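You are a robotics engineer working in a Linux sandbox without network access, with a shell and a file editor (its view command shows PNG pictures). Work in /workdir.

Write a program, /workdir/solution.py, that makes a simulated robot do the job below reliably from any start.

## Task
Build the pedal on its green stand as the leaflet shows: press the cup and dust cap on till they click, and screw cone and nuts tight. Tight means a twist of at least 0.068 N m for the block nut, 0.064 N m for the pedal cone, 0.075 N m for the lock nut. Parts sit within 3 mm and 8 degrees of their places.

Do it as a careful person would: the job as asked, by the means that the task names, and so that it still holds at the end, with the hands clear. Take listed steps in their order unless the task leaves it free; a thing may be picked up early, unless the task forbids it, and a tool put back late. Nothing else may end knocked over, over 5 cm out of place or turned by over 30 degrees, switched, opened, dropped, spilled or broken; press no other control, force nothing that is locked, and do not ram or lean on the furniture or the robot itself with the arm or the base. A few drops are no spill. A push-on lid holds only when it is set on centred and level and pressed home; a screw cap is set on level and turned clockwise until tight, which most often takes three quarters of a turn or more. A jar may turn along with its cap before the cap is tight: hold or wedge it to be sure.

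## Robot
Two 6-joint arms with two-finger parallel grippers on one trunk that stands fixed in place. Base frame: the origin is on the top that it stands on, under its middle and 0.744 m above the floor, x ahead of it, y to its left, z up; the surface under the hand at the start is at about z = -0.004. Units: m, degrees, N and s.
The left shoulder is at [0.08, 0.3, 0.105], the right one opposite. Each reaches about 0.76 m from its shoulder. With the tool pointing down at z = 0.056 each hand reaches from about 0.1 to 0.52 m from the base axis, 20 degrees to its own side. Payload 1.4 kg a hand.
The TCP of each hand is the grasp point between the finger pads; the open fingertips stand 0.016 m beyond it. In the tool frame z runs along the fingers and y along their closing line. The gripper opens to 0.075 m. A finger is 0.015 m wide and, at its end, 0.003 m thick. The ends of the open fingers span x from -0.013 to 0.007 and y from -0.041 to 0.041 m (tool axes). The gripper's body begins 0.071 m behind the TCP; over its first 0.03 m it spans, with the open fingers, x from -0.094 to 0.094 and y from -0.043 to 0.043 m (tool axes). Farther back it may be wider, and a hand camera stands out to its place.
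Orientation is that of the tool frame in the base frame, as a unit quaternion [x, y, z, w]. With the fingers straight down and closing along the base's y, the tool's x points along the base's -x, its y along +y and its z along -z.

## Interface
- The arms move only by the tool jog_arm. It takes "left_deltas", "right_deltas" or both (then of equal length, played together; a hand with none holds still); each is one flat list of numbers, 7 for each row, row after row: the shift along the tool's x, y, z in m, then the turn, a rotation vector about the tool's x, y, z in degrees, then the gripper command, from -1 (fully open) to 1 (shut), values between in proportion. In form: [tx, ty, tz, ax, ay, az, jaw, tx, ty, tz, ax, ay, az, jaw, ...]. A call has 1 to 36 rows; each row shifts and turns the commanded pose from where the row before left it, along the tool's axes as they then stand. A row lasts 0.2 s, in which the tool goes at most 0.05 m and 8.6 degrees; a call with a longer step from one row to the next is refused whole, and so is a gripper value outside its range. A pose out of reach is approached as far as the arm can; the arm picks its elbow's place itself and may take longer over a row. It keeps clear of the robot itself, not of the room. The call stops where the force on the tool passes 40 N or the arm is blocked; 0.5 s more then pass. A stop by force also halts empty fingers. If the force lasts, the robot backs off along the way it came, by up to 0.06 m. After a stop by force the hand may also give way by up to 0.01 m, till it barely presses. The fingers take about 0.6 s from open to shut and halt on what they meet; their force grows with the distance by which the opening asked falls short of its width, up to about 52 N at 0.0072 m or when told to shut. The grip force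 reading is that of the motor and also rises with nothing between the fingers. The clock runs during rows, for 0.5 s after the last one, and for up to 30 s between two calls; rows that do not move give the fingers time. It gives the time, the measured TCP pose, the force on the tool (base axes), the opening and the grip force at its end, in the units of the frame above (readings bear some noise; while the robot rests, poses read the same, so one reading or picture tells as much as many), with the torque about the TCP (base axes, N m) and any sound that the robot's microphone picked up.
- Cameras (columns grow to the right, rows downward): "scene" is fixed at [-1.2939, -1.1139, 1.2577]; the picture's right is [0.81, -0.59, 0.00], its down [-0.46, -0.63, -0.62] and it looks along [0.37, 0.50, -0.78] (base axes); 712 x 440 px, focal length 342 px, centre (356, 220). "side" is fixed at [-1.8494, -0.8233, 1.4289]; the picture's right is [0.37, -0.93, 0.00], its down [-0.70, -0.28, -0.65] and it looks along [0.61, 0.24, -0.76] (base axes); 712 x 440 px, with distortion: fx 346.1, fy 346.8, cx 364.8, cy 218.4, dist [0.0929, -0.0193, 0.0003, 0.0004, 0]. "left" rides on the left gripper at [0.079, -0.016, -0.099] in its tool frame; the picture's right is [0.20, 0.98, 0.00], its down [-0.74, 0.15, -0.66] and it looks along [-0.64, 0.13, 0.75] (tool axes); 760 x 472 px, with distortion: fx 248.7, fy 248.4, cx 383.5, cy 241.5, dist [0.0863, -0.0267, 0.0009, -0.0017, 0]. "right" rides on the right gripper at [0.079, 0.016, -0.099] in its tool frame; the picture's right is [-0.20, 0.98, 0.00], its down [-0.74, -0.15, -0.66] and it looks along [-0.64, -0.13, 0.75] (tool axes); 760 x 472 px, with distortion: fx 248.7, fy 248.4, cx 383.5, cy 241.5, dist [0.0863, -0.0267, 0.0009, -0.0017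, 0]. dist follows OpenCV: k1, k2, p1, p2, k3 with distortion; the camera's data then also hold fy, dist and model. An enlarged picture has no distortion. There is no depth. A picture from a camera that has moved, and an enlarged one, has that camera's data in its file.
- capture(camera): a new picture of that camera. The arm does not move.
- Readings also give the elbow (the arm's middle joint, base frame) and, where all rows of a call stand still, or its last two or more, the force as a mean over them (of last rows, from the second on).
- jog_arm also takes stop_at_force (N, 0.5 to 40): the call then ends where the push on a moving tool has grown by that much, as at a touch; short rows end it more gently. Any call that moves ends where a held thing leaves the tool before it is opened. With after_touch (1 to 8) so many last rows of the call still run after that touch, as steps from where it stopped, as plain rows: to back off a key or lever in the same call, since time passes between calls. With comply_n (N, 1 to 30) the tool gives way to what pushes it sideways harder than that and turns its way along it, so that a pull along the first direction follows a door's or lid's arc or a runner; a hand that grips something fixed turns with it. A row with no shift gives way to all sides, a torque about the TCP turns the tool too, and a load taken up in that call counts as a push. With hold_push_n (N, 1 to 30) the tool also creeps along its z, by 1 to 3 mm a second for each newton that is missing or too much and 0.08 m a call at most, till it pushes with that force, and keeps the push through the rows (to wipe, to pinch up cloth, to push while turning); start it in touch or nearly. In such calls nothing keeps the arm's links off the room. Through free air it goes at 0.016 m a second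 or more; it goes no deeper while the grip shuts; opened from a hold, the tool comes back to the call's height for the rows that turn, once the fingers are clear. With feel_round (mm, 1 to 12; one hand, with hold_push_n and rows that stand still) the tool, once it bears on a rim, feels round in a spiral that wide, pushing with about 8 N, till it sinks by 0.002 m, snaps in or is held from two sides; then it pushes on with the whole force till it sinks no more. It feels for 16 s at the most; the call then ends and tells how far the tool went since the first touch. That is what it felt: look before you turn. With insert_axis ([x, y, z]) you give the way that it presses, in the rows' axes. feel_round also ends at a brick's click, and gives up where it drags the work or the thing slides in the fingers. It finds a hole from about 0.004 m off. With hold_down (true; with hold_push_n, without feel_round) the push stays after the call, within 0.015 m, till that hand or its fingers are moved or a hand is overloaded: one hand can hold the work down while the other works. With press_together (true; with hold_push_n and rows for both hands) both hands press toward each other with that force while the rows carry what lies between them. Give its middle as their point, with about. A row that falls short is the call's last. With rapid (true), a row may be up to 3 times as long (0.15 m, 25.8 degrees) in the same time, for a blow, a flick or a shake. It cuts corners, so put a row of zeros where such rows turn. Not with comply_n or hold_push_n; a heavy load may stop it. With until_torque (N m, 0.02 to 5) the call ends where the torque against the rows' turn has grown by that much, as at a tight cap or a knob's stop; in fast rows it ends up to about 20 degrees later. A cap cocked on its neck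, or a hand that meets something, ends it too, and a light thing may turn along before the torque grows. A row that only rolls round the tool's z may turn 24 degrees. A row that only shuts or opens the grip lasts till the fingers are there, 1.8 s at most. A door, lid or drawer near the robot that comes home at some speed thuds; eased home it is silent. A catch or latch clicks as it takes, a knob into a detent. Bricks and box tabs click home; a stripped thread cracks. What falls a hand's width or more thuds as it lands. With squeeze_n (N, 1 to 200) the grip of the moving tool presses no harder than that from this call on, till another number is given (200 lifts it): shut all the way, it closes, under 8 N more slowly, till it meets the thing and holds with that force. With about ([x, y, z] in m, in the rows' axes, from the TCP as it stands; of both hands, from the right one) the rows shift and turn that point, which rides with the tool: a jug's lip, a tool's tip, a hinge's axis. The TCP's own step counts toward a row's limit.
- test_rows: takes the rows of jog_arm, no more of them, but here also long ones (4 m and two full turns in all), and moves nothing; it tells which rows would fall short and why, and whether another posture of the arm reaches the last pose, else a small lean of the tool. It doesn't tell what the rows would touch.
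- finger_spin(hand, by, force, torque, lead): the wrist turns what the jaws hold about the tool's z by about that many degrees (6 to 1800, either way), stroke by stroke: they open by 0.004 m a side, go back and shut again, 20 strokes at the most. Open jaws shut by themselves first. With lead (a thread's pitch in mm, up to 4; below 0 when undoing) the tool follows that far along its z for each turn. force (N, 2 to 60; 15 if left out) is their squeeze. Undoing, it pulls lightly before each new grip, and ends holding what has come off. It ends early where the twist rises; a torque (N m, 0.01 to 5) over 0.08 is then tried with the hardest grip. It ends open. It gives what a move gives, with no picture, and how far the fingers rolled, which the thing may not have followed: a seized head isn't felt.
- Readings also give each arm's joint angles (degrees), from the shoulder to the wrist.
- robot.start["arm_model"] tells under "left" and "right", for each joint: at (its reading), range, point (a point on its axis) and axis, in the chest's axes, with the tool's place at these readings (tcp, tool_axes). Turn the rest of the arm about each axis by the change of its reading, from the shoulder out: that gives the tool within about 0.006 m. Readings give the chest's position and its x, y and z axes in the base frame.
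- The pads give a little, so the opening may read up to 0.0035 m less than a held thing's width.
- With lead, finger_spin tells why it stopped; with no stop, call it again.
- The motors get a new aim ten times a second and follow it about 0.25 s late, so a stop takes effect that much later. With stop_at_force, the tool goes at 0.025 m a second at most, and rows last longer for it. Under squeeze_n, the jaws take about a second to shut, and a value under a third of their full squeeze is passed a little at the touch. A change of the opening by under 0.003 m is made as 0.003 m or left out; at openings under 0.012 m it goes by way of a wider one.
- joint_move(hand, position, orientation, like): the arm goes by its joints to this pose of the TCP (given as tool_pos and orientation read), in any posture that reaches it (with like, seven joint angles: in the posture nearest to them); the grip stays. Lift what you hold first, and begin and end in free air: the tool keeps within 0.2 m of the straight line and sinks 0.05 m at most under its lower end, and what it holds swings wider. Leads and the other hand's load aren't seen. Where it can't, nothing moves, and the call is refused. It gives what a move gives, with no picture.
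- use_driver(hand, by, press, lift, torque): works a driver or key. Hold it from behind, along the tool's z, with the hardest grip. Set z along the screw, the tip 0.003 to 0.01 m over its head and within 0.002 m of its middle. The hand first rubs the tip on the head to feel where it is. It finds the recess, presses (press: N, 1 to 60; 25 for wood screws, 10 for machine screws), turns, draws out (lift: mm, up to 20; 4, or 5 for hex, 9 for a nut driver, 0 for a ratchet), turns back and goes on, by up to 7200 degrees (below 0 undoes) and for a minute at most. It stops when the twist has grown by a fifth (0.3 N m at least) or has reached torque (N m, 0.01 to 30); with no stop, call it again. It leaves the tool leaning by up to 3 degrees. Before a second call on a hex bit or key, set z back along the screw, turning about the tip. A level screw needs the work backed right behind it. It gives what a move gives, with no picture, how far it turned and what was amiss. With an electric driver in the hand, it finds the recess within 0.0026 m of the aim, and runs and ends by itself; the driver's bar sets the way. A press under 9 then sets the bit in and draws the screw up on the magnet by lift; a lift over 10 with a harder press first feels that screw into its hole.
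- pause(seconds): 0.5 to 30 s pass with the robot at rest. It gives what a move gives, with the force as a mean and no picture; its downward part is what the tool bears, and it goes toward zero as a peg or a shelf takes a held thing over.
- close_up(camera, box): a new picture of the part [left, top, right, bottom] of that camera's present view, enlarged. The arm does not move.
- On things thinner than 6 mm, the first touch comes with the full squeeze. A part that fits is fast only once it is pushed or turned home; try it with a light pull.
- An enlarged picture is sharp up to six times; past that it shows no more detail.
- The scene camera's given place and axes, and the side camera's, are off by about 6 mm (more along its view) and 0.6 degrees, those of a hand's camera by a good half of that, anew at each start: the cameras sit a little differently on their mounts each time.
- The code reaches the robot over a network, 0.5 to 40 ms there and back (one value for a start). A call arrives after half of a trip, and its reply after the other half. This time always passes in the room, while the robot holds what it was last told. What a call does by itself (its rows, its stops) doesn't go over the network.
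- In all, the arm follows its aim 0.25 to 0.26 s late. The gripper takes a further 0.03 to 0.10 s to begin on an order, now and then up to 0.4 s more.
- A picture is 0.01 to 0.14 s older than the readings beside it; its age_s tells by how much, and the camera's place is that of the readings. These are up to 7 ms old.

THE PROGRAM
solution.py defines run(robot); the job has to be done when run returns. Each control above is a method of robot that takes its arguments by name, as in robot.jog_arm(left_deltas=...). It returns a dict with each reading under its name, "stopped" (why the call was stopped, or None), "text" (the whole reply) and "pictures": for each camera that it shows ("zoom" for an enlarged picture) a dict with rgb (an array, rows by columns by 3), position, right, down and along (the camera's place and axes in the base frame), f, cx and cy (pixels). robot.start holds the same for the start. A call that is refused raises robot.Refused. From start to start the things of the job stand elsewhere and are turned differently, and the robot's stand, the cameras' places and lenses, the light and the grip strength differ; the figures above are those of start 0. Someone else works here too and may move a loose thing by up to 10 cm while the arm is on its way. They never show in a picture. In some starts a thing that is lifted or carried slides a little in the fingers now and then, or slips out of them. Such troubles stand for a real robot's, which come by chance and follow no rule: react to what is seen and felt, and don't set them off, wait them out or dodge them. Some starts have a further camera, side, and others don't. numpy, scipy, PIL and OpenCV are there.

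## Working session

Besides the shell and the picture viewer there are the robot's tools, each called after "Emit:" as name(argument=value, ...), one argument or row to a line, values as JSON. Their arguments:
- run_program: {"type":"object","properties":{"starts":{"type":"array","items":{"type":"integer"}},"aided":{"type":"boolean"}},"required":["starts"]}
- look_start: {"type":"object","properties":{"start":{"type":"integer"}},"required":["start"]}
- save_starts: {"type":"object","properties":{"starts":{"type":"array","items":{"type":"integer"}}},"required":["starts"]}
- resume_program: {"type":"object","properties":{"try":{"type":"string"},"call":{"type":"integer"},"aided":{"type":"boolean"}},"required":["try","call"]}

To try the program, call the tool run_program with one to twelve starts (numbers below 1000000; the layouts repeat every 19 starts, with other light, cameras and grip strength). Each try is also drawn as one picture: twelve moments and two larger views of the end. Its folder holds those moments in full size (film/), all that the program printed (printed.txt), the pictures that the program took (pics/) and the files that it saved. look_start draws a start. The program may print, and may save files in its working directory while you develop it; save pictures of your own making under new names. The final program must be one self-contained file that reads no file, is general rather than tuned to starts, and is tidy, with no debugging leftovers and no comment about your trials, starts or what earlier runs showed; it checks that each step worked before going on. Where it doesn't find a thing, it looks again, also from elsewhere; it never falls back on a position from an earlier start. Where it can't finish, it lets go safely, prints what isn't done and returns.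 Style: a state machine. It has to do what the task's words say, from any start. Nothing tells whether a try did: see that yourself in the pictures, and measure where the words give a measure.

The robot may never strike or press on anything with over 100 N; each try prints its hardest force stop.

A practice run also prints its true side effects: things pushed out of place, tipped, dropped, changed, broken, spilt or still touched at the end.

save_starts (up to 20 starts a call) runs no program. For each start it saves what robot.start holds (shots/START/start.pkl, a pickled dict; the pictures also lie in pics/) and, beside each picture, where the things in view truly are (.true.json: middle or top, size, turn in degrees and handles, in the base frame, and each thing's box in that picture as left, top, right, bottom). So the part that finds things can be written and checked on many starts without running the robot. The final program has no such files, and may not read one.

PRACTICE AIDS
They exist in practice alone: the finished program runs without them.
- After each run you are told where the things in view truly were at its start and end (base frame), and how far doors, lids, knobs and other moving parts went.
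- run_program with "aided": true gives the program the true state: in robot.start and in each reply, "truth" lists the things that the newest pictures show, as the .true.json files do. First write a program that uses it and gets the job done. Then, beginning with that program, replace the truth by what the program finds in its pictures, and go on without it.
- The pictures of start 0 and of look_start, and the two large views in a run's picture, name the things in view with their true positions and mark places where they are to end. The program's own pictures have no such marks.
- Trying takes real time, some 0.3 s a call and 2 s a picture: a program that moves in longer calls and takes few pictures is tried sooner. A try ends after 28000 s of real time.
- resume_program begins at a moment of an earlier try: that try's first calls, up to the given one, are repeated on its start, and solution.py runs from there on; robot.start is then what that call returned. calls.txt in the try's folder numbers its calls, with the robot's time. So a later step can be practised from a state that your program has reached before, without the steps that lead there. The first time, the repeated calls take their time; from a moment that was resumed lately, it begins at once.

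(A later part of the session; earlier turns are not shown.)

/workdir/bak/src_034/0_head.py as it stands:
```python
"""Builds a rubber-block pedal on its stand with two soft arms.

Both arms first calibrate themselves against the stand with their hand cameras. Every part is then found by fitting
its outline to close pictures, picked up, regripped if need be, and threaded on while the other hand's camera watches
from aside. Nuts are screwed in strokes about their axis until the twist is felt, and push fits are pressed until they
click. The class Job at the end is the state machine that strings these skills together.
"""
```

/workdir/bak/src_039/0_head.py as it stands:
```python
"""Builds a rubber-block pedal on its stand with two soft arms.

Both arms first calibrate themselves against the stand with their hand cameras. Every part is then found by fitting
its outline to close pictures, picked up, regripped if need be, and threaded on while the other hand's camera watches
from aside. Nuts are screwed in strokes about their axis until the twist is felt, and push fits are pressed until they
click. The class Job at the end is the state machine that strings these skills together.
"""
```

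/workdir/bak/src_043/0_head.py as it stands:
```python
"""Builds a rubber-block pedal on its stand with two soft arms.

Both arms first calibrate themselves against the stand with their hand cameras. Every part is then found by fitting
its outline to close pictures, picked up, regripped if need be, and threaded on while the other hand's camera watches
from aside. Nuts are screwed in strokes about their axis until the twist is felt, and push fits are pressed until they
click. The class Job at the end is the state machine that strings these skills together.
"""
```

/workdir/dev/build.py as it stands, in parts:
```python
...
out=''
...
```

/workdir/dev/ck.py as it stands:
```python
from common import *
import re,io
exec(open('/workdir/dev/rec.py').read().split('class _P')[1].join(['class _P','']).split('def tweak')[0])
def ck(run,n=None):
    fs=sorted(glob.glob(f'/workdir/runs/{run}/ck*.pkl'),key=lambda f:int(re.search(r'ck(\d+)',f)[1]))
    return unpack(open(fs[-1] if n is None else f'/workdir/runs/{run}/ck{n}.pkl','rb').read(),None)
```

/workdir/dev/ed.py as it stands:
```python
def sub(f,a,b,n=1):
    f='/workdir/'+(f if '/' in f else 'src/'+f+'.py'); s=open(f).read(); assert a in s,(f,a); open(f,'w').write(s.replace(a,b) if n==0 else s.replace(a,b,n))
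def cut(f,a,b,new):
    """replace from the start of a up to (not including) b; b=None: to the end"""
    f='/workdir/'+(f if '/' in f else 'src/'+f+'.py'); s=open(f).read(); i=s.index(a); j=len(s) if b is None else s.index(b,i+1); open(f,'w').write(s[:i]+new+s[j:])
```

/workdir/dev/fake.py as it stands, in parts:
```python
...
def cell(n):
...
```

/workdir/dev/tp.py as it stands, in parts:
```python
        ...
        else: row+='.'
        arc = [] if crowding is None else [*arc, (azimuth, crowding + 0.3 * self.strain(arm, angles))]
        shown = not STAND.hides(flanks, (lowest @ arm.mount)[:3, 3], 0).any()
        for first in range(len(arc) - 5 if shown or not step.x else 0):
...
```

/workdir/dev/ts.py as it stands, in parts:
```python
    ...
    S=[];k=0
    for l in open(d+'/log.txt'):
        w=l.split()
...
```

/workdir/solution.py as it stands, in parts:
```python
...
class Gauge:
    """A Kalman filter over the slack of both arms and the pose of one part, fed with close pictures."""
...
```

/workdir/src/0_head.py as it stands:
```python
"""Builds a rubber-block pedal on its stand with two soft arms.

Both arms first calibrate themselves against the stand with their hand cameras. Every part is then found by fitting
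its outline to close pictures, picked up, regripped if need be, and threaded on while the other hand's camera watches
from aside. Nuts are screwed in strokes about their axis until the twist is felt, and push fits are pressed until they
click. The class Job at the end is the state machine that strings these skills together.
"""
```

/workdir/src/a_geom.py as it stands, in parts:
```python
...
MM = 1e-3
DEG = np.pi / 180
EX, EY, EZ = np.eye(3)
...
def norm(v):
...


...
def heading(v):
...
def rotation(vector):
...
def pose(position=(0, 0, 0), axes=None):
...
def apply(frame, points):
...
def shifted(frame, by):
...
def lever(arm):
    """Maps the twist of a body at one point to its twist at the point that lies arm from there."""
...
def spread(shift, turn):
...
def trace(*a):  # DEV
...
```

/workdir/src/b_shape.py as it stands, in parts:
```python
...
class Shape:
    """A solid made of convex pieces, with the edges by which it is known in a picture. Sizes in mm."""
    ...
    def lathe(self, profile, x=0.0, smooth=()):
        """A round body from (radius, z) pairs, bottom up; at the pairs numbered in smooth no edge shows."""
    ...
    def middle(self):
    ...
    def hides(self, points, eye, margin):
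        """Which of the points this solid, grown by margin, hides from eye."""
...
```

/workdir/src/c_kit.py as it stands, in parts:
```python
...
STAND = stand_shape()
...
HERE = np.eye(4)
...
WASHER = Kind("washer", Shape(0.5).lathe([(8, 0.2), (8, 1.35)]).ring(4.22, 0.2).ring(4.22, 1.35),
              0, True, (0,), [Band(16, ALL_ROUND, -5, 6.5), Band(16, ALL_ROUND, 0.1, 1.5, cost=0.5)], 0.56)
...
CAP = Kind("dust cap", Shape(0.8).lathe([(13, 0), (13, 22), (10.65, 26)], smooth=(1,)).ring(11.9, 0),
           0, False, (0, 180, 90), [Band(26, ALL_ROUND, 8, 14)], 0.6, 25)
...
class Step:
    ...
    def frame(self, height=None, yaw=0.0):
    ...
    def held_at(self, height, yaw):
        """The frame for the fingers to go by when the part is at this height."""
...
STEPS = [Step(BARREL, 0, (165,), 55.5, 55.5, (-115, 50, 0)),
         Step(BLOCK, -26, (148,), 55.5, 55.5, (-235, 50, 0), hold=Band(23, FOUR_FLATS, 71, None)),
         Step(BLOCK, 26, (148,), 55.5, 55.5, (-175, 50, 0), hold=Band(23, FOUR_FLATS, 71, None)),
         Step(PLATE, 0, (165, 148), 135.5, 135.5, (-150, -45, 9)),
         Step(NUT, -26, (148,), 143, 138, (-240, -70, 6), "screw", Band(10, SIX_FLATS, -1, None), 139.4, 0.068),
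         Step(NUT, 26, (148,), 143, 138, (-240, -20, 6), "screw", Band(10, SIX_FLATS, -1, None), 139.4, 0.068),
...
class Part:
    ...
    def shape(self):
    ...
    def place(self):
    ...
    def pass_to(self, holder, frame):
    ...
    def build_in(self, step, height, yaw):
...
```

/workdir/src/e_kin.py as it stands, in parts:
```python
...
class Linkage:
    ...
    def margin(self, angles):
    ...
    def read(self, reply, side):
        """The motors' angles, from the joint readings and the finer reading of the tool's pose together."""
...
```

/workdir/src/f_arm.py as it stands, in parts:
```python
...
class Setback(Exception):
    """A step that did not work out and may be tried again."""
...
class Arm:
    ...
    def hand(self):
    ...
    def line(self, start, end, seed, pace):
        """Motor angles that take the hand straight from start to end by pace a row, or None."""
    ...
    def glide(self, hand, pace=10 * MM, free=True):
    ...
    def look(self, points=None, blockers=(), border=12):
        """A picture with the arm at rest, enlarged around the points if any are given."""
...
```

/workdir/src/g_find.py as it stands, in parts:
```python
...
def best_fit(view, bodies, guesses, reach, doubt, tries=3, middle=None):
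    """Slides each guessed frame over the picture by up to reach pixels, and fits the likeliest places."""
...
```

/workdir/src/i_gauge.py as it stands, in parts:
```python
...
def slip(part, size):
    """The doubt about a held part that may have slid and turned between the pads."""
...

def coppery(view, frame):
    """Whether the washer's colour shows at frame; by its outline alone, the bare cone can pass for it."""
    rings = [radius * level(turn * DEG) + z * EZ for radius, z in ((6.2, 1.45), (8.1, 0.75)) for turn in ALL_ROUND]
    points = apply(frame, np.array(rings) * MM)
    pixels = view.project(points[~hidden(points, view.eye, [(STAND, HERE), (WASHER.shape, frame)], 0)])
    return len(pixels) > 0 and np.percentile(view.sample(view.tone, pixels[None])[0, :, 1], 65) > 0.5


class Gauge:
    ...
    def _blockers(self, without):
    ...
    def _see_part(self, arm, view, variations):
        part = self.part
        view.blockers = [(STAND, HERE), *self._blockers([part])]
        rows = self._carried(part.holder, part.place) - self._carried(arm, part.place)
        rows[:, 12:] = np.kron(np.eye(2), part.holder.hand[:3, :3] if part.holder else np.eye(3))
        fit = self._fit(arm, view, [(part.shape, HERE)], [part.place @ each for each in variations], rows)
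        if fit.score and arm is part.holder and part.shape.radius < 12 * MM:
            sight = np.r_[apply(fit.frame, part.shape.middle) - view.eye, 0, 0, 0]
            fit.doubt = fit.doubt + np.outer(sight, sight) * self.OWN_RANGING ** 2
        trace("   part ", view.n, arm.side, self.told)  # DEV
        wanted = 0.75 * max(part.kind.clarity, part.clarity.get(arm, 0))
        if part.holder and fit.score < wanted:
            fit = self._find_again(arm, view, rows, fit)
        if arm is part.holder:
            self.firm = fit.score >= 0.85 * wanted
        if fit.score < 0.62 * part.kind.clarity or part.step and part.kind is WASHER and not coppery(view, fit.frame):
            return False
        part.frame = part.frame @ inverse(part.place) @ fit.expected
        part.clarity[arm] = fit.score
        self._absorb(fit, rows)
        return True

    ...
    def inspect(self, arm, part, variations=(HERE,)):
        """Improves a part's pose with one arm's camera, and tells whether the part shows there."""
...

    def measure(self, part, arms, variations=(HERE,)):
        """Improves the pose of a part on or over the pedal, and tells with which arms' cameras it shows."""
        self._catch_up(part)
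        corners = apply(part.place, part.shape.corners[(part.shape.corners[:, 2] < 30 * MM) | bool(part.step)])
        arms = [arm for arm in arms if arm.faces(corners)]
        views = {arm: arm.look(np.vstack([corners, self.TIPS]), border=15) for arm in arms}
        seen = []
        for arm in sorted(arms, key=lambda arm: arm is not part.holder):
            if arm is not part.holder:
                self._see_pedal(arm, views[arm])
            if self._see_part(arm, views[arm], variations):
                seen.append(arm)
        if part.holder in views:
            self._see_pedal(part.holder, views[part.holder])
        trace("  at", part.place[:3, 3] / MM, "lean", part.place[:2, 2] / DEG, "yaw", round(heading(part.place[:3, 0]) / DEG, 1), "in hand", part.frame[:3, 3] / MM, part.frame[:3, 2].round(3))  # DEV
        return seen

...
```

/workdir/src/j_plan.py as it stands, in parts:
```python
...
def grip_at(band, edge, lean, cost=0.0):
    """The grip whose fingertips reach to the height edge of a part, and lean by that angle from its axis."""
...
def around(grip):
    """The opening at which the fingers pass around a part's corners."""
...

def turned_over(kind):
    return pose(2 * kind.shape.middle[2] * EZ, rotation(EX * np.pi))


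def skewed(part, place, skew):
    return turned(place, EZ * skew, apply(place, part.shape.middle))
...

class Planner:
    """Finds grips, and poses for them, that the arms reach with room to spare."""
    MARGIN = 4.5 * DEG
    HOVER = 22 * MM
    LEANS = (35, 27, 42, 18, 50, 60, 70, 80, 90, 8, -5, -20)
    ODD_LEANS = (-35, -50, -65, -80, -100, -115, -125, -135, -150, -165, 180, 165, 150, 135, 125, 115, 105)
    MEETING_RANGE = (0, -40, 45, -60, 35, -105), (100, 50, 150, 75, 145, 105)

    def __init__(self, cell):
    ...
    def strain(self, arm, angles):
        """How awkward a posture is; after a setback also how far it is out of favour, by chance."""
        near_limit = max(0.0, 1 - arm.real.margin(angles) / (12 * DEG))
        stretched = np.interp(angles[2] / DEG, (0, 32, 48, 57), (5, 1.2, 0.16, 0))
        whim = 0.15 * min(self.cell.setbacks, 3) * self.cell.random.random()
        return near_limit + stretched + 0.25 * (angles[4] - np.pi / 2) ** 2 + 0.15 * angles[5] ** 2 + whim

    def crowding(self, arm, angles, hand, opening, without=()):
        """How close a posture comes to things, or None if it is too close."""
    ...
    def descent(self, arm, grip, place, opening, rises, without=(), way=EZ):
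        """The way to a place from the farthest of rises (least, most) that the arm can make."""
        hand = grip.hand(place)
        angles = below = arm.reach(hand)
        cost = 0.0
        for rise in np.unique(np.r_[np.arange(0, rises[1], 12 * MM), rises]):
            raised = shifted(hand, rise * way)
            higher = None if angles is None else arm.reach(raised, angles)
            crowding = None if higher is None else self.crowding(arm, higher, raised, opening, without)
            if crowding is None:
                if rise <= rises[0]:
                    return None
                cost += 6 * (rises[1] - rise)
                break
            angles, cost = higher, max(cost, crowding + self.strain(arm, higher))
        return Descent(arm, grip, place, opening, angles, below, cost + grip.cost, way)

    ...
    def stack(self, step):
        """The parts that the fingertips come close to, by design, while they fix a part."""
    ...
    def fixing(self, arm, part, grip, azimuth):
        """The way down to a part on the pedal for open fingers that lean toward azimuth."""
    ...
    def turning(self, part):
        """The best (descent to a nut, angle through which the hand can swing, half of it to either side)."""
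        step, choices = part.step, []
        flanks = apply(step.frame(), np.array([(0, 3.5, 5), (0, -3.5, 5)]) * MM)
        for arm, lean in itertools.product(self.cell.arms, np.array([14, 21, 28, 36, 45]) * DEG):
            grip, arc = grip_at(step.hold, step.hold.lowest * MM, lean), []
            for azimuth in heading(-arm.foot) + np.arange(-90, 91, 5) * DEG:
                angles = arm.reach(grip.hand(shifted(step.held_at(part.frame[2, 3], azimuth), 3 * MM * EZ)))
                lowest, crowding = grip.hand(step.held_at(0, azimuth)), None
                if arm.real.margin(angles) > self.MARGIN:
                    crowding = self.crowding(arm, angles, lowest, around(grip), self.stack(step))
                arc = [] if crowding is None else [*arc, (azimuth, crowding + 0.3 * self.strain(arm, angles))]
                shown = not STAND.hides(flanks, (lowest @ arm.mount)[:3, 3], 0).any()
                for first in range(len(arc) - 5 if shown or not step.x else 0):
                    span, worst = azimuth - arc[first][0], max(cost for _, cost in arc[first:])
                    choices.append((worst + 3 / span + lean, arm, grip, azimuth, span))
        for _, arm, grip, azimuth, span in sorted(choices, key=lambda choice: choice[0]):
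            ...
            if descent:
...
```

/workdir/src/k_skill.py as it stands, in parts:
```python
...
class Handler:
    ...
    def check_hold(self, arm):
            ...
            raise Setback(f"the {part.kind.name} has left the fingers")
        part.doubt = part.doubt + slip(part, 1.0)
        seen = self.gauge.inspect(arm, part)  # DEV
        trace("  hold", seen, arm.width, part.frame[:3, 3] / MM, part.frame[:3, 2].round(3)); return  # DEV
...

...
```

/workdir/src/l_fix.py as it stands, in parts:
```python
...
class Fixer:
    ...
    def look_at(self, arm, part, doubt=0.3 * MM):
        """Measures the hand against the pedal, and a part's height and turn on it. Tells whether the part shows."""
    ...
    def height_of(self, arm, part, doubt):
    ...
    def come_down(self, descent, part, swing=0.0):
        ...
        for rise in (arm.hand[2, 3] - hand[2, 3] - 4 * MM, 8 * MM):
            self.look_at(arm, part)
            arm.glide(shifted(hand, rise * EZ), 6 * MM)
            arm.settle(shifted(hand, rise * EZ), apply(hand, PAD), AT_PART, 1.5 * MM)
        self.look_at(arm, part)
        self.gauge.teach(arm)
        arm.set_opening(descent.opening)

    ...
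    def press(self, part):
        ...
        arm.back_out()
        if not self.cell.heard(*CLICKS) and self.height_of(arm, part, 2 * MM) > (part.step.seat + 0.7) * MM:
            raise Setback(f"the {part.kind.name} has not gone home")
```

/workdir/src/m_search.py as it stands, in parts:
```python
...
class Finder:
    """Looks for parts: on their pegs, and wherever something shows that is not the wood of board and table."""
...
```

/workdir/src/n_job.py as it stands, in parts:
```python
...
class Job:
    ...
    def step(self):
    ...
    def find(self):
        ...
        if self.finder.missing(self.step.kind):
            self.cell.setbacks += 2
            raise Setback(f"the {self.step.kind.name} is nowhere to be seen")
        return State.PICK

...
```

```bash
cd /workdir/dev; cat > e45.py <<'E'
from ed import *
# move turned_over in front of the gauge
t='''def turned_over(kind):
    return pose(2 * kind.shape.middle[2] * EZ, rotation(EX * np.pi))


'''
sub('j_plan',t,'')
sub('i_gauge','def coppery(',t+'def coppery(')
sub('i_gauge','''    def measure(self, part, arms''','''    def upended(self, arm):
        """Whether the part in an arm's hand looks clearly more like one that is the other way up."""
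        def doubt(frame):
            carry = lever(-frame[:3, :3] @ part.shape.middle)
            return carry @ spread(2.5 * MM, 4 * DEG) @ carry.T

        part = arm.part
        view = arm.look(apply(part.place, part.shape.corners), border=18)
        view.blockers = [(STAND, HERE), *self._blockers([part])]
        reach = 6 * MM * view.focal[0] / norm(part.place[:3, 3] - view.eye)
        fits = [best_fit(view, [(part.shape, HERE)], [part.place @ way_up], reach, doubt)
                for way_up in (HERE, turned_over(part.kind))]
        trace("   way up", view.n, [round(fit.merit, 2) for fit in fits], [fit.count for fit in fits])  # DEV
        return fits[1].count >= 25 and fits[1].merit > max(fits[0].merit + 0.08, 0.45)

    def measure(self, part, arms''')
sub('i_gauge','''        if fit.score < 0.62 * part.kind.clarity or part.step and part.kind is WASHER and not coppery(view, fit.frame):
''','''        least = (0.82 if part.step and part.kind is CAP else 0.62) * part.kind.clarity  # the bare cup is as wide
        if fit.score < least or part.step and part.kind is WASHER and not coppery(view, fit.frame):
''')
sub('k_skill','''        part.doubt = part.doubt + slip(part, 1.0)
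        seen = self.gauge''','''        if not part.kind.reversible and self.gauge.upended(arm):
            part.pass_to(arm, part.frame @ turned_over(part.kind))
            part.doubt = slip(part, 2.0)
            self.gauge.inspect(arm, part)
            raise Setback(f"the {part.kind.name} is the other way up")
        part.doubt = part.doubt + slip(part, 1.0)
        seen = self.gauge''')
sub('l_fix','''self.height_of(arm, part, 2 * MM) > (part.step.seat + 0.7) * MM:''','''abs(self.height_of(arm, part, 2 * MM) - part.step.seat * MM) > 0.7 * MM:''')
sub('l_fix','''            self.look_at(arm, part)
            arm.glide(shifted(hand, rise * EZ), 6 * MM)
''','''            self.look_at(arm, part)
            while rise > 12 * MM and not arm.line(arm.hand, shifted(hand, rise * EZ), arm.angles, 6 * MM):
                rise -= 4 * MM
            arm.glide(shifted(hand, rise * EZ), 6 * MM)
''')
sub('j_plan','''        stretched = np.interp(angles[2] / DEG, (0, 32, 48, 57), (5, 1.2, 0.16, 0))
''','')
sub('j_plan','near_limit + stretched +','near_limit + stretch(angles) +')
sub('j_plan','''class Planner:''','''def stretch(angles):
    """The cost of a nearly straight elbow, with which an arm is inexact and has no reach to spare."""
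    return np.interp(angles[2] / DEG, (0, 32, 48, 57), (5, 1.2, 0.16, 0))


class Planner:''')
sub('j_plan','[14, 21, 28, 36, 45]','[14, 21, 28, 32, 36, 45]')
sub('j_plan','''                arc = [] if crowding is None else [*arc, (azimuth, crowding + 0.3 * self.strain(arm, angles))]
''','''                if crowding is None:
                    arc = []
                    continue
                arc.append((azimuth, crowding + 0.3 * self.strain(arm, angles) + 1.5 * stretch(angles)))
''')
sub('n_job','self.cell.setbacks += 2\n','self.cell.setbacks += self.PATIENCE // 2 - 1\n')
E
python3 e45.py; cat > tp2.py <<'E'
from ck import *
for d in sorted(glob.glob('/workdir/runs/044_start25[1358]')):
    run=os.path.basename(d)
    job=ck(run); P=job.planner; job.cell.setbacks=0; P.daring=False
    parts=list(job.cell.parts)
    for i in (4,5,8,10):
        for k,(p,s) in enumerate(zip(parts,STEPS)):
            if k<=i: p.build_in(s,(s.rest if k==i else s.seat)*MM,0)
            else: p.pass_to(None,None)
        de,span=P.turning(parts[i])
        print(run,i,de and (de.arm.side,round(np.arccos(-de.grip.frame[2,2])/DEG),round((de.yaw+span/2)/DEG),round(span/DEG),'j3',round(de.below[2]/DEG),round(de.above[2]/DEG)))
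    print([re.sub(r'(\.\d)\d+',r'\1',l.strip()) for l in open(d+'/log.txt') if 'turning' in l][:5])
E
PYTHONPATH=.:$PYTHONPATH python3 tp2.py
```

```text
044_start251 4 ('left', 21, 131, 155, 'j3', 99, 89)
044_start251 5 ('left', 21, 36, 65, 'j3', 88, 77)
044_start251 8 ('left', 14, 121, 140, 'j3', 85, 77)
044_start251 10 ('left', 14, 116, 130, 'j3', 83, 77)
['turning left lean 21.0 131.4 160.0', 'turning left lean 21.0 131.5 165.0', 'turning left lean 14.0 116.4 130.0', 'turning left lean 14.0 116.4 125.0']
044_start253 4 ('left', 21, 155, 95, 'j3', 87, 75)
044_start253 5 ('left', 28, 170, 105, 'j3', 99, 89)
044_start253 8 ('left', 32, 170, 120, 'j3', 100, 93)
044_start253 10 ('left', 32, 170, 120, 'j3', 98, 93)
['turning left lean 21.0 155.0 95.0', 'turning left lean 21.0 155.0 94.9', 'turning left lean 28.0 169.9 105.0', 'turning left lean 28.0 165.0 109.9', 'turning left lean 28.0 165.0 109.9']
044_start255 4 ('left', 32, 192, 40, 'j3', 60, 42)
044_start255 5 ('left', 32, 197, 125, 'j3', 81, 69)
044_start255 8 ('left', 45, 197, 120, 'j3', 94, 87)
044_start255 10 ('left', 45, 197, 120, 'j3', 92, 87)
['turning left lean 28.0 192.3 45.0', 'turning left lean 28.0 187.3 40.0', 'turning left lean 28.0 187.3 40.0', 'turning left lean 28.0 192.4 45.0', 'turning left lean 28.0 192.4 45.0']
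044_start258 4 ('left', 14, 155, 90, 'j3', 75, 62)
044_start258 5 ('left', 21, 175, 135, 'j3', 89, 78)
044_start258 8 ('left', 21, 170, 120, 'j3', 84, 76)
044_start258 10 ('left', 28, 170, 120, 'j3', 91, 86)
['turning left lean 14.0 155.0 90.0', 'turning left lean 21.0 174.9 135.0', 'turning left lean 28.0 174.9 130.0', 'turning left lean 28.0 174.9 125.0']
```

```bash
cd /workdir/dev; cat > tp3.py <<'E'
from ck import *
run='044_start251'
L=open(f'/workdir/runs/{run}/log.txt').read()
job=ck(run); P=self=job.planner; job.cell.setbacks=0
parts=list(job.cell.parts); i=5
for k,(p,s) in enumerate(zip(parts,STEPS)):
    if k<=i: p.build_in(s,(s.rest if k==i else s.seat)*MM,0)
    else: p.pass_to(None,None)
part=parts[i]; step=part.step; arm=job.cell.arms[0]
for lean in np.array([14,21,28,32])*DEG:
    grip=grip_at(step.hold, step.hold.lowest * MM, lean); row=[]
    for azimuth in heading(-arm.foot) + np.arange(-90, 91, 5) * DEG:
        angles = arm.reach(grip.hand(shifted(step.held_at(part.frame[2, 3], azimuth), 3 * MM * EZ)))
        lowest=grip.hand(step.held_at(0, azimuth))
        if arm.real.margin(angles) > self.MARGIN:
            c=self.crowding(arm, angles, lowest, around(grip), self.stack(step))
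            row.append('%d:%s/%d%s'%(azimuth/DEG,'X' if c is None else '%.1f'%c,angles[2]/DEG,'' if self.fixing(arm,part,grip,azimuth) else '!'))
    print(round(lean/DEG),' '.join(row))
E
PYTHONPATH=.:$PYTHONPATH python3 tp3.py
```

```text
14 -28:0.0/78! -23:0.0/78! -18:0.0/79! -13:0.0/79! -8:0.0/80 -3:0.0/80 1:0.0/81 6:0.0/81 11:0.0/81 16:0.0/82 21:0.0/82 26:0.0/82 31:0.0/82 36:0.0/82 41:0.1/83 46:0.2/83 51:0.2/83 56:0.3/83 61:0.2/82 66:0.2/82 71:0.0/82 76:0.0/82 81:0.0/82 86:0.0/81 91:0.0/81 96:0.0/81 101:0.0/80 106:0.0/80! 111:0.0/79! 116:0.1/79! 121:0.2/78! 126:0.3/78!
21 -28:0.0/80! -23:0.0/81! -18:0.0/82 -13:0.0/83 -8:0.0/84 -3:0.0/85 1:0.0/86 6:0.0/87 11:0.0/88 16:0.0/89 21:0.0/90 26:0.0/90 31:0.0/91 36:0.2/91 41:0.3/91 46:0.4/91 51:0.5/91 56:0.4/91 61:0.3/91 66:0.1/90 71:0.1/90 76:0.0/89 81:0.0/89 86:0.0/88 91:0.0/87 96:0.0/86 101:0.0/85 106:0.0/84 111:0.0/83 116:0.0/82! 121:0.1/80! 126:0.3/79!
28 -28:0.3/81! -23:0.1/83! -18:0.1/85 -13:0.0/87 -8:0.0/89 -3:0.0/91 1:0.0/92 6:0.0/94 11:0.0/95 16:0.1/96 21:0.1/97 26:0.2/98 31:0.3/99 36:0.5/99 41:X/99 46:X/99! 51:X/99 56:0.4/99 61:0.3/99 66:0.1/98 71:0.0/98 76:0.0/97 81:0.0/96 86:0.0/95 91:0.0/93 96:0.0/92 101:0.0/90 106:0.0/88 111:0.0/87 116:0.0/85 121:0.1/83! 126:0.2/81!
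32 -28:0.5/82! -23:0.3/85 -18:0.3/87 -13:0.2/89 -8:0.1/92 -3:0.0/94 1:0.0/95 6:0.0/97 11:0.1/99 16:0.3/100 21:0.3/101 26:0.4/102 31:X/103 36:X/104 41:X/104! 46:X/104! 51:X/104! 56:0.4/104 61:0.3/103 66:0.1/103 71:0.0/102 76:0.0/101 81:0.0/100 86:0.0/98 91:0.0/97 96:0.0/95 101:0.0/93 106:0.0/91 111:0.0/89 116:0.0/86 121:0.1/84! 126:0.1/81!
```

```bash
cd /workdir/dev; grep -n "def turning" -A26 ../src/j_plan.py; cat > tp4.py <<'E'
from ck import *
job=ck('044_start251'); P=job.planner; job.cell.setbacks=0
parts=list(job.cell.parts)
fx=P.fixing
def fixing(arm,part,grip,az):
    d=fx(arm,part,grip,az); print('  try',arm.side,round(np.arccos(-grip.frame[2,2])/DEG),round(az/DEG),bool(d)); return d
P.fixing=fixing
for i in (4,5):
    for k,(p,s) in enumerate(zip(parts,STEPS)):
        if k<=i: p.build_in(s,(s.rest if k==i else s.seat)*MM,0)
        else: p.pass_to(None,None)
    de,span=P.turning(parts[i]); print(i,de.yaw/DEG,span/DEG)
E
PYTHONPATH=.:$PYTHONPATH python3 tp4.py | tail -20
```

```text
333:    def turning(self, part):
334-        """The best (descent to a nut, angle through which the hand can swing, half of it to either side)."""
335-        step, choices = part.step, []
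336-        flanks = apply(step.frame(), np.array([(0, 3.5, 5), (0, -3.5, 5)]) * MM)
337-        for arm, lean in itertools.product(self.cell.arms, np.array([14, 21, 28, 32, 36, 45]) * DEG):
338-            grip, arc = grip_at(step.hold, step.hold.lowest * MM, lean), []
339-            for azimuth in heading(-arm.foot) + np.arange(-90, 91, 5) * DEG:
340-                angles = arm.reach(grip.hand(shifted(step.held_at(part.frame[2, 3], azimuth), 3 * MM * EZ)))
341-                lowest, crowding = grip.hand(step.held_at(0, azimuth)), None
342-                if arm.real.margin(angles) > self.MARGIN:
343-                    crowding = self.crowding(arm, angles, lowest, around(grip), self.stack(step))
344-                if crowding is None:
345-                    arc = []
346-                    continue
347-                arc.append((azimuth, crowding + 0.3 * self.strain(arm, angles) + 1.5 * stretch(angles)))
348-                shown = not STAND.hides(flanks, (lowest @ arm.mount)[:3, 3], 0).any()
349-                for first in range(len(arc) - 5 if shown or not step.x else 0):
350-                    span, worst = azimuth - arc[first][0], max(cost for _, cost in arc[first:])
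351-                    choices.append((worst + 3 / span + lean, arm, grip, azimuth, span))
352-        for _, arm, grip, azimuth, span in sorted(choices, key=lambda choice: choice[0]):
353-            descent = self.fixing(arm, part, grip, azimuth - span / 2)
354-            if descent:
355-                return descent, span
356-        return None, 0.0
  try left 21 54 True
4 53.9330744460927 155.0
  try left 21 4 True
5 3.933074446092707 65.0
```

```bash
cd /workdir/dev; cat > tp5.py <<'E'
from ck import *
job=ck('044_start251'); P=self=job.planner; job.cell.setbacks=0
parts=list(job.cell.parts); i=5
for k,(p,s) in enumerate(zip(parts,STEPS)):
    if k<=i: p.build_in(s,(s.rest if k==i else s.seat)*MM,0)
    else: p.pass_to(None,None)
part=parts[i]; step=part.step; arm=job.cell.arms[0]; lean=21*DEG
flanks = apply(step.frame(), np.array([(0, 3.5, 5), (0, -3.5, 5)]) * MM)
grip=grip_at(step.hold, step.hold.lowest * MM, lean); row=[]
for azimuth in heading(-arm.foot) + np.arange(-90, 91, 5) * DEG:
    angles = arm.reach(grip.hand(shifted(step.held_at(part.frame[2, 3], azimuth), 3 * MM * EZ)))
    lowest=grip.hand(step.held_at(0, azimuth))
    if arm.real.margin(angles) > self.MARGIN:
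        c=self.crowding(arm, angles, lowest, around(grip), self.stack(step))
        row.append('%d:%.2f,%.2f,%d'%(azimuth/DEG,c,self.strain(arm,angles),not STAND.hides(flanks, (lowest @ arm.mount)[:3, 3], 0).any()))
    else: row.append('%d:-'%(azimuth/DEG))
print(' '.join(row))
de,span=P.turning(part); print(de.yaw/DEG,span/DEG)
E
PYTHONPATH=.:$PYTHONPATH python3 tp5.py; grep -n "== FIX block nut" -A4 ../runs/044_start251/log.txt | cut -c1-120
```

```text
-38:- -33:- -28:0.00,0.80,1 -23:0.00,0.58,1 -18:0.00,0.36,0 -13:0.00,0.23,0 -8:0.00,0.20,0 -3:0.00,0.17,0 1:0.00,0.14,0 6:0.00,0.11,0 11:0.00,0.09,1 16:0.00,0.07,1 21:0.00,0.05,1 26:0.00,0.04,1 31:0.05,0.02,1 36:0.18,0.01,1 41:0.34,0.01,0 46:0.42,0.00,0 51:0.46,0.00,0 56:0.42,0.00,0 61:0.27,0.01,0 66:0.11,0.01,0 71:0.05,0.02,0 76:0.00,0.04,0 81:0.00,0.05,0 86:0.00,0.07,0 91:0.00,0.09,0 96:0.00,0.12,0 101:0.00,0.15,0 106:0.00,0.18,0 111:0.00,0.21,0 116:0.01,0.38,0 121:0.14,0.60,0 126:0.30,0.82,0 131:- 136:- 141:-
3.933074446092707 65.0
387:[535 741s 1379w 183c p178] == FIX block nut
388-  turning left lean 21.0 131.45573054311976 160.0
389-   pedal 178 left 0.67/330 [-1.1  1.6 -0.6]
390-   part  178 left 0.89/193 [ 1.2  1.  -1.9]
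391-  at [-25.93  -0.09 142.53] lean [ 0.02 -0.06] yaw -88.1 in hand [-25.93  -0.09 142.53] [ 0. -0.  1.]
--
683:[815 1200s 2215w 229c p236] == FIX block nut
684-  turning left lean 21.0 131.55426150221157 165.0
685-   pedal 236 left 0.80/303 [-1.2 -0.2 -0.2]
686-   part  236 left 0.86/203 [ 0.5  1.3 -1. ]
687-  at [ 25.96   0.09 143.36] lean [-0.07  0.05] yaw -90.3 in hand [ 25.96   0.09 143.36] [-0.  0.  1.]
```

```bash
cd /workdir; for f in runs/044_start*/log.txt runs/033_start*/log.txt runs/031_start*/log.txt; do echo ${f:5:12} $(grep "turning" $f | head -3 | awk '{printf "%s %.0f %.0f/%.0f | ", substr($2,1,1),$4,$5,$6}'); done
```

```text
044_start248 l 21 154/130 | l 21 175/160 | l 14 165/130 |
044_start249 l 21 154/135 | l 21 169/160 | l 14 161/130 |
044_start250 l 21 131/150 | l 28 36/60 | l 21 117/130 |
044_start251 l 21 131/160 | l 21 132/165 | l 14 116/130 |
044_start252 l 21 155/140 | l 21 165/155 | l 21 161/140 |
044_start253 l 21 155/95 | l 21 155/95 | l 28 170/105 |
044_start254 l 21 155/140 | l 21 160/155 | l 21 155/135 |
044_start255 l 28 192/45 | l 28 187/40 | l 28 187/40 |
044_start257 l 21 153/125 | l 21 148/130 | l 21 148/120 |
044_start258 l 14 155/90 | l 21 175/135 | l 28 175/130 |
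044_start259
044_start261 l 21 131/160 | l 14 31/60 | l 14 116/130 |
033_start205 l 21 158/135 | l 21 154/140 | l 21 149/120 |
033_start206 l 28 114/120 | l 21 114/110 | l 28 119/120 |
033_start208 l 28 117/135 | l 21 107/115 | l 28 112/120 |
033_start209
033_start210 l 21 119/145 | l 14 114/145 | l 14 119/135 |
033_start211 l 21 184/170 | l 21 174/170 | l 14 169/150 |
033_start212 l 21 116/135 | l 14 111/125 | l 21 116/130 |
033_start213 l 21 126/155 | l 14 116/150 | l 14 121/135 |
033_start214 l 21 155/140 | l 21 165/155 | l 21 161/135 |
033_start215 l 28 114/115 | l 21 99/85 | l 36 119/120 |
033_start216 l 21 155/140 | l 21 155/140 | l 21 155/145 |
033_start217 l 28 192/50 | l 28 192/50 | l 45 122/45 |
031_start190 l 14 168/110 | l 21 168/150 | l 21 168/135 |
031_start191 l 28 114/140 | l 14 119/150 | l 14 114/130 |
031_start192 l 14 184/130 | l 14 184/125 | l 14 184/125 |
031_start194 l 21 121/145 | l 14 116/150 | l 14 126/150 |
031_start195 l 21 155/135 | l 21 160/145 | l 21 160/145 |
031_start196 l 28 114/110 | l 21 99/85 | l 36 119/120 |
031_start197 l 21 160/140 | l 21 150/140 | l 21 145/120 |
031_start198 l 21 159/170 | l 14 124/140 | l 14 144/145 |
031_start199 l 28 116/140 | l 14 117/135 | l 21 121/140 |
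031_start200 l 21 158/135 | l 21 158/135 | l 21 153/135 |
031_start201 l 28 117/135 | l 14 117/135 | l 21 117/130 |
031_start204
```

```bash
cd /workdir/dev; grep -n "def stand_shape" -A14 ../src/c_kit.py; grep -n "^STAND\|^PEG\|^CLUTTER" ../src/*.py; grep -n "def hides" -A12 ../src/b_shape.py; cat tw1.py; sed -n 60,80p rec.py
```

```text
35:def stand_shape():
36-    shape = Shape(2).prism(rectangle(54.7, 39.7), 2.5, 18.6).lathe([(16, 18.6), (16, 34.1)])
37-    for side in (-1, 1):
38-        shape.prism(rectangle(4.9, 11.7, 29 * side), 18.6, 52.6)
39-    shape.step = 1.2
40-    for side in (-1, 1):
41-        shape.lathe([(2.5, 55.5), (2.5, 137.6), (2.5, 146.75), (1.45, 148)], 26 * side, smooth=(2,))
42-    shape.lathe([(4.5, 65), (4.5, 138), (3.9, 139), (3.9, 163.5), (2.9, 165)], smooth=(0, 2, 3))
43-    return add_plate(shape, 53, 55.5)
44-
45-
46-def leaflet_shape():
47-    (front, low), (back, high) = LEAFLET_SHEET
48-    profile = (front, low), (97, 0), (97, high), (back, high)
49-    shape = Shape(10).solid([(x, y, z) for x in (-210, 210) for y, z in profile])
../src/c_kit.py:66:STAND = stand_shape()
../src/c_kit.py:70:PEG = Shape(10).lathe([(4, 0), (4, 16)])
../src/c_kit.py:76:CLUTTER = box_shape((-700, 700), (-500, 400), (-60, 85))
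130:    def hides(self, points, eye, margin):
131-        """Which of the points this solid, grown by margin, hides from eye."""
132-        result = np.zeros(len(points), bool)
133-        sight = eye - points
134-        nearest = np.clip(((self.middle - points) * sight).sum(axis=1) / (sight ** 2).sum(axis=1), 0, 1)
135-        passing = np.linalg.norm(points + nearest[:, None] * sight - self.middle, axis=1) < self.radius + margin
136-        points = points[passing]
137-        for hull in self.hulls if len(points) else ():
138-            near = points @ hull[:, :3].T + hull[:, 3] - margin
139-            rise = hull[:, :3] @ eye + hull[:, 3] - margin - near
140-            rise[np.abs(rise) < 1e-12] = 1e-12
141-            crossing = -near / rise
142-            enter = np.where(rise < 0, crossing, 0.0).max(axis=1, initial=0.0)
def tweak(job,robot):
    job.steps.insert(0,STEPS[4]); job.part=next(p for p in job.cell.parts if p.step is STEPS[4]); job.first=State.STRAIGHTEN
    del job.steps[1:]
    robot=Spy(robot)
    if 'CK' in globals(): job=unpack(zlib.decompress(base64.b64decode(CK)),robot); job.first=State.DECIDE; robot.calls=CKCALL
    else: job=Job(robot)
    JOB[0]=job; job.troubles=Exception; tweak(job,robot)
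    try: job.run()
    except Stop: note('TIME UP'); print('dev limit at',job.steps[0].kind.name)
    note('END')
```

Emit:
save_starts(
  starts=[264,265,266,267,268,269,270,271,272,273],
)

```text
start 264: the simulator could not run this start; take another
shots/265: start.pkl, pics/000_scene.true.json, pics/000_right.true.json, pics/000_left.true.json, pics/000_side.true.json
shots/266: start.pkl, pics/000_scene.true.json, pics/000_right.true.json, pics/000_left.true.json, pics/000_side.true.json
shots/267: start.pkl, pics/000_scene.true.json, pics/000_right.true.json, pics/000_left.true.json, pics/000_side.true.json
shots/268: start.pkl, pics/000_scene.true.json, pics/000_right.true.json, pics/000_left.true.json, pics/000_side.true.json
start 269: the simulator could not run this start; take another
shots/270: start.pkl, pics/000_scene.true.json, pics/000_right.true.json, pics/000_left.true.json, pics/000_side.true.json
shots/271: start.pkl, pics/000_scene.true.json, pics/000_right.true.json, pics/000_left.true.json, pics/000_side.true.json
shots/272: start.pkl, pics/000_scene.true.json, pics/000_right.true.json, pics/000_left.true.json, pics/000_side.true.json
shots/273: start.pkl, pics/000_scene.true.json, pics/000_right.true.json, pics/000_left.true.json, pics/000_side.true.json
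```

```bash
cd /workdir/dev; python3 - <<'E'
from ed import *
sub('c_kit','PEG = Shape(10)','SPINDLE = Shape(10).lathe([(4.2, 138), (4.2, 165)])\nPEG = Shape(10)')
sub('j_plan','shown = not STAND.hides(flanks','shown = not SPINDLE.hides(flanks')
E
cat > tw2.py <<'E'
def tweak(job,robot):
    accept=Finder.accept
    def wrong(self,rivals):
        accept(self,rivals)
        for p in self.cell.parts:
            if p.kind is CAP and p.frame is not None and not COUNT[0]:
                COUNT[0]=1; p.frame=p.frame@turned_over(CAP); print('flipped belief')
    Finder.accept=wrong
E
cd ..; python3 dev/build.py rec WALL_LIMIT=13500 tw2; cd dev; (PYTHONPATH=.:$PYTHONPATH timeout 560 python3 sim.py 261 1 0 > /tmp/s1.txt 2>&1 & PYTHONPATH=.:$PYTHONPATH python3 tp2.py | grep -v "^\["; wait); tail -22 /tmp/s1.txt | cut -c1-700; grep "way up" ../runs/sim261/log.txt
```

```text
044_start251 4 ('left', 21, 121, 145, 'j3', 99, 89)
044_start251 5 ('left', 14, 116, 145, 'j3', 84, 72)
044_start251 8 ('left', 14, 121, 140, 'j3', 85, 77)
044_start251 10 ('left', 14, 116, 130, 'j3', 83, 77)
044_start253 4 ('left', 21, 155, 95, 'j3', 87, 75)
044_start253 5 ('left', 28, 170, 105, 'j3', 99, 89)
044_start253 8 ('left', 32, 170, 120, 'j3', 100, 93)
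044_start253 10 ('left', 32, 170, 120, 'j3', 98, 93)
044_start255 4 ('left', 45, 122, 45, 'j3', 78, 66)
044_start255 5 ('left', 32, 197, 125, 'j3', 81, 69)
044_start255 8 ('left', 45, 197, 120, 'j3', 94, 87)
044_start255 10 ('left', 45, 197, 120, 'j3', 92, 87)
044_start258 4 ('left', 14, 155, 90, 'j3', 75, 62)
044_start258 5 ('left', 21, 175, 135, 'j3', 89, 78)
044_start258 8 ('left', 21, 170, 120, 'j3', 84, 76)
044_start258 10 ('left', 28, 170, 120, 'j3', 91, 86)
flipped belief
The barrel is in place.
The tread block is in place.
The tread block is in place.
The end plate is in place.
The block nut is in place.
The block nut is in place.
The cup is in place.
The ball cage is in place.
The cone is in place.
The washer is in place.
The lock nut is in place.
PICK: the dust cap is the other way up
The dust cap is in place.
The pedal is built.
clock 2015.0000000002326 wall 334.52277278900146 [('barrel', np.float64(55.5), False), ('tread block', np.float64(55.5), False), ('tread block', np.float64(55.5), False), ('end plate', np.float64(135.5), False), ('block nut', np.float64(138.0), np.True_), ('block nut', np.float64(138.0), np.True_), ('cup', np.float64(132.0), True), ('ball cage', np.float64(141.0), False), ('cone', np.float64(144.7), np.True_), ('washer', np.float64(154.6), False), ('lock nut', np.float64(156.5), np.True_), ('dust cap', np.float64(140.2), True)]
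   way up 249 [0.54, 0.25] [327, 311]
   way up 251 [0.64, 0.3] [326, 312]
   way up 296 [0.87, 0.33] [219, 190]
   way up 298 [0.81, 0.35] [219, 184]
   way up 409 [0.56, 0.82] [148, 205]
[1542 1896s 311w 311c p411] SETBACK PICK Setback('the dust cap is the other way up')
   way up 411 [0.86, 0.67] [204, 147]
   way up 419 [0.84, 0.34] [166, 230]
   way up 421 [0.82, 0.38] [165, 229]
```

```bash
cd /workdir; python3 dev/build.py; wc -l solution.py; awk 'length>120' solution.py | head; grep -n "DEV\|trace(\|pickle\|open(" solution.py | head; python3 -m pyflakes solution.py 2>&1 | head; python3 -c "import solution"; rm -rf src/__pycache__; cp -r src bak/src_045; cp solution.py bak/solution_045.py
```

```text
2945 solution.py
677:    def trace(self, points, tangents):
728:        pixels, normals = self.trace(points[keep], tangents[keep])
779:                pixels, normals = view.trace(points, own_tangents @ frame[:3, :3].T)
python3.13: No module named pyflakes
```

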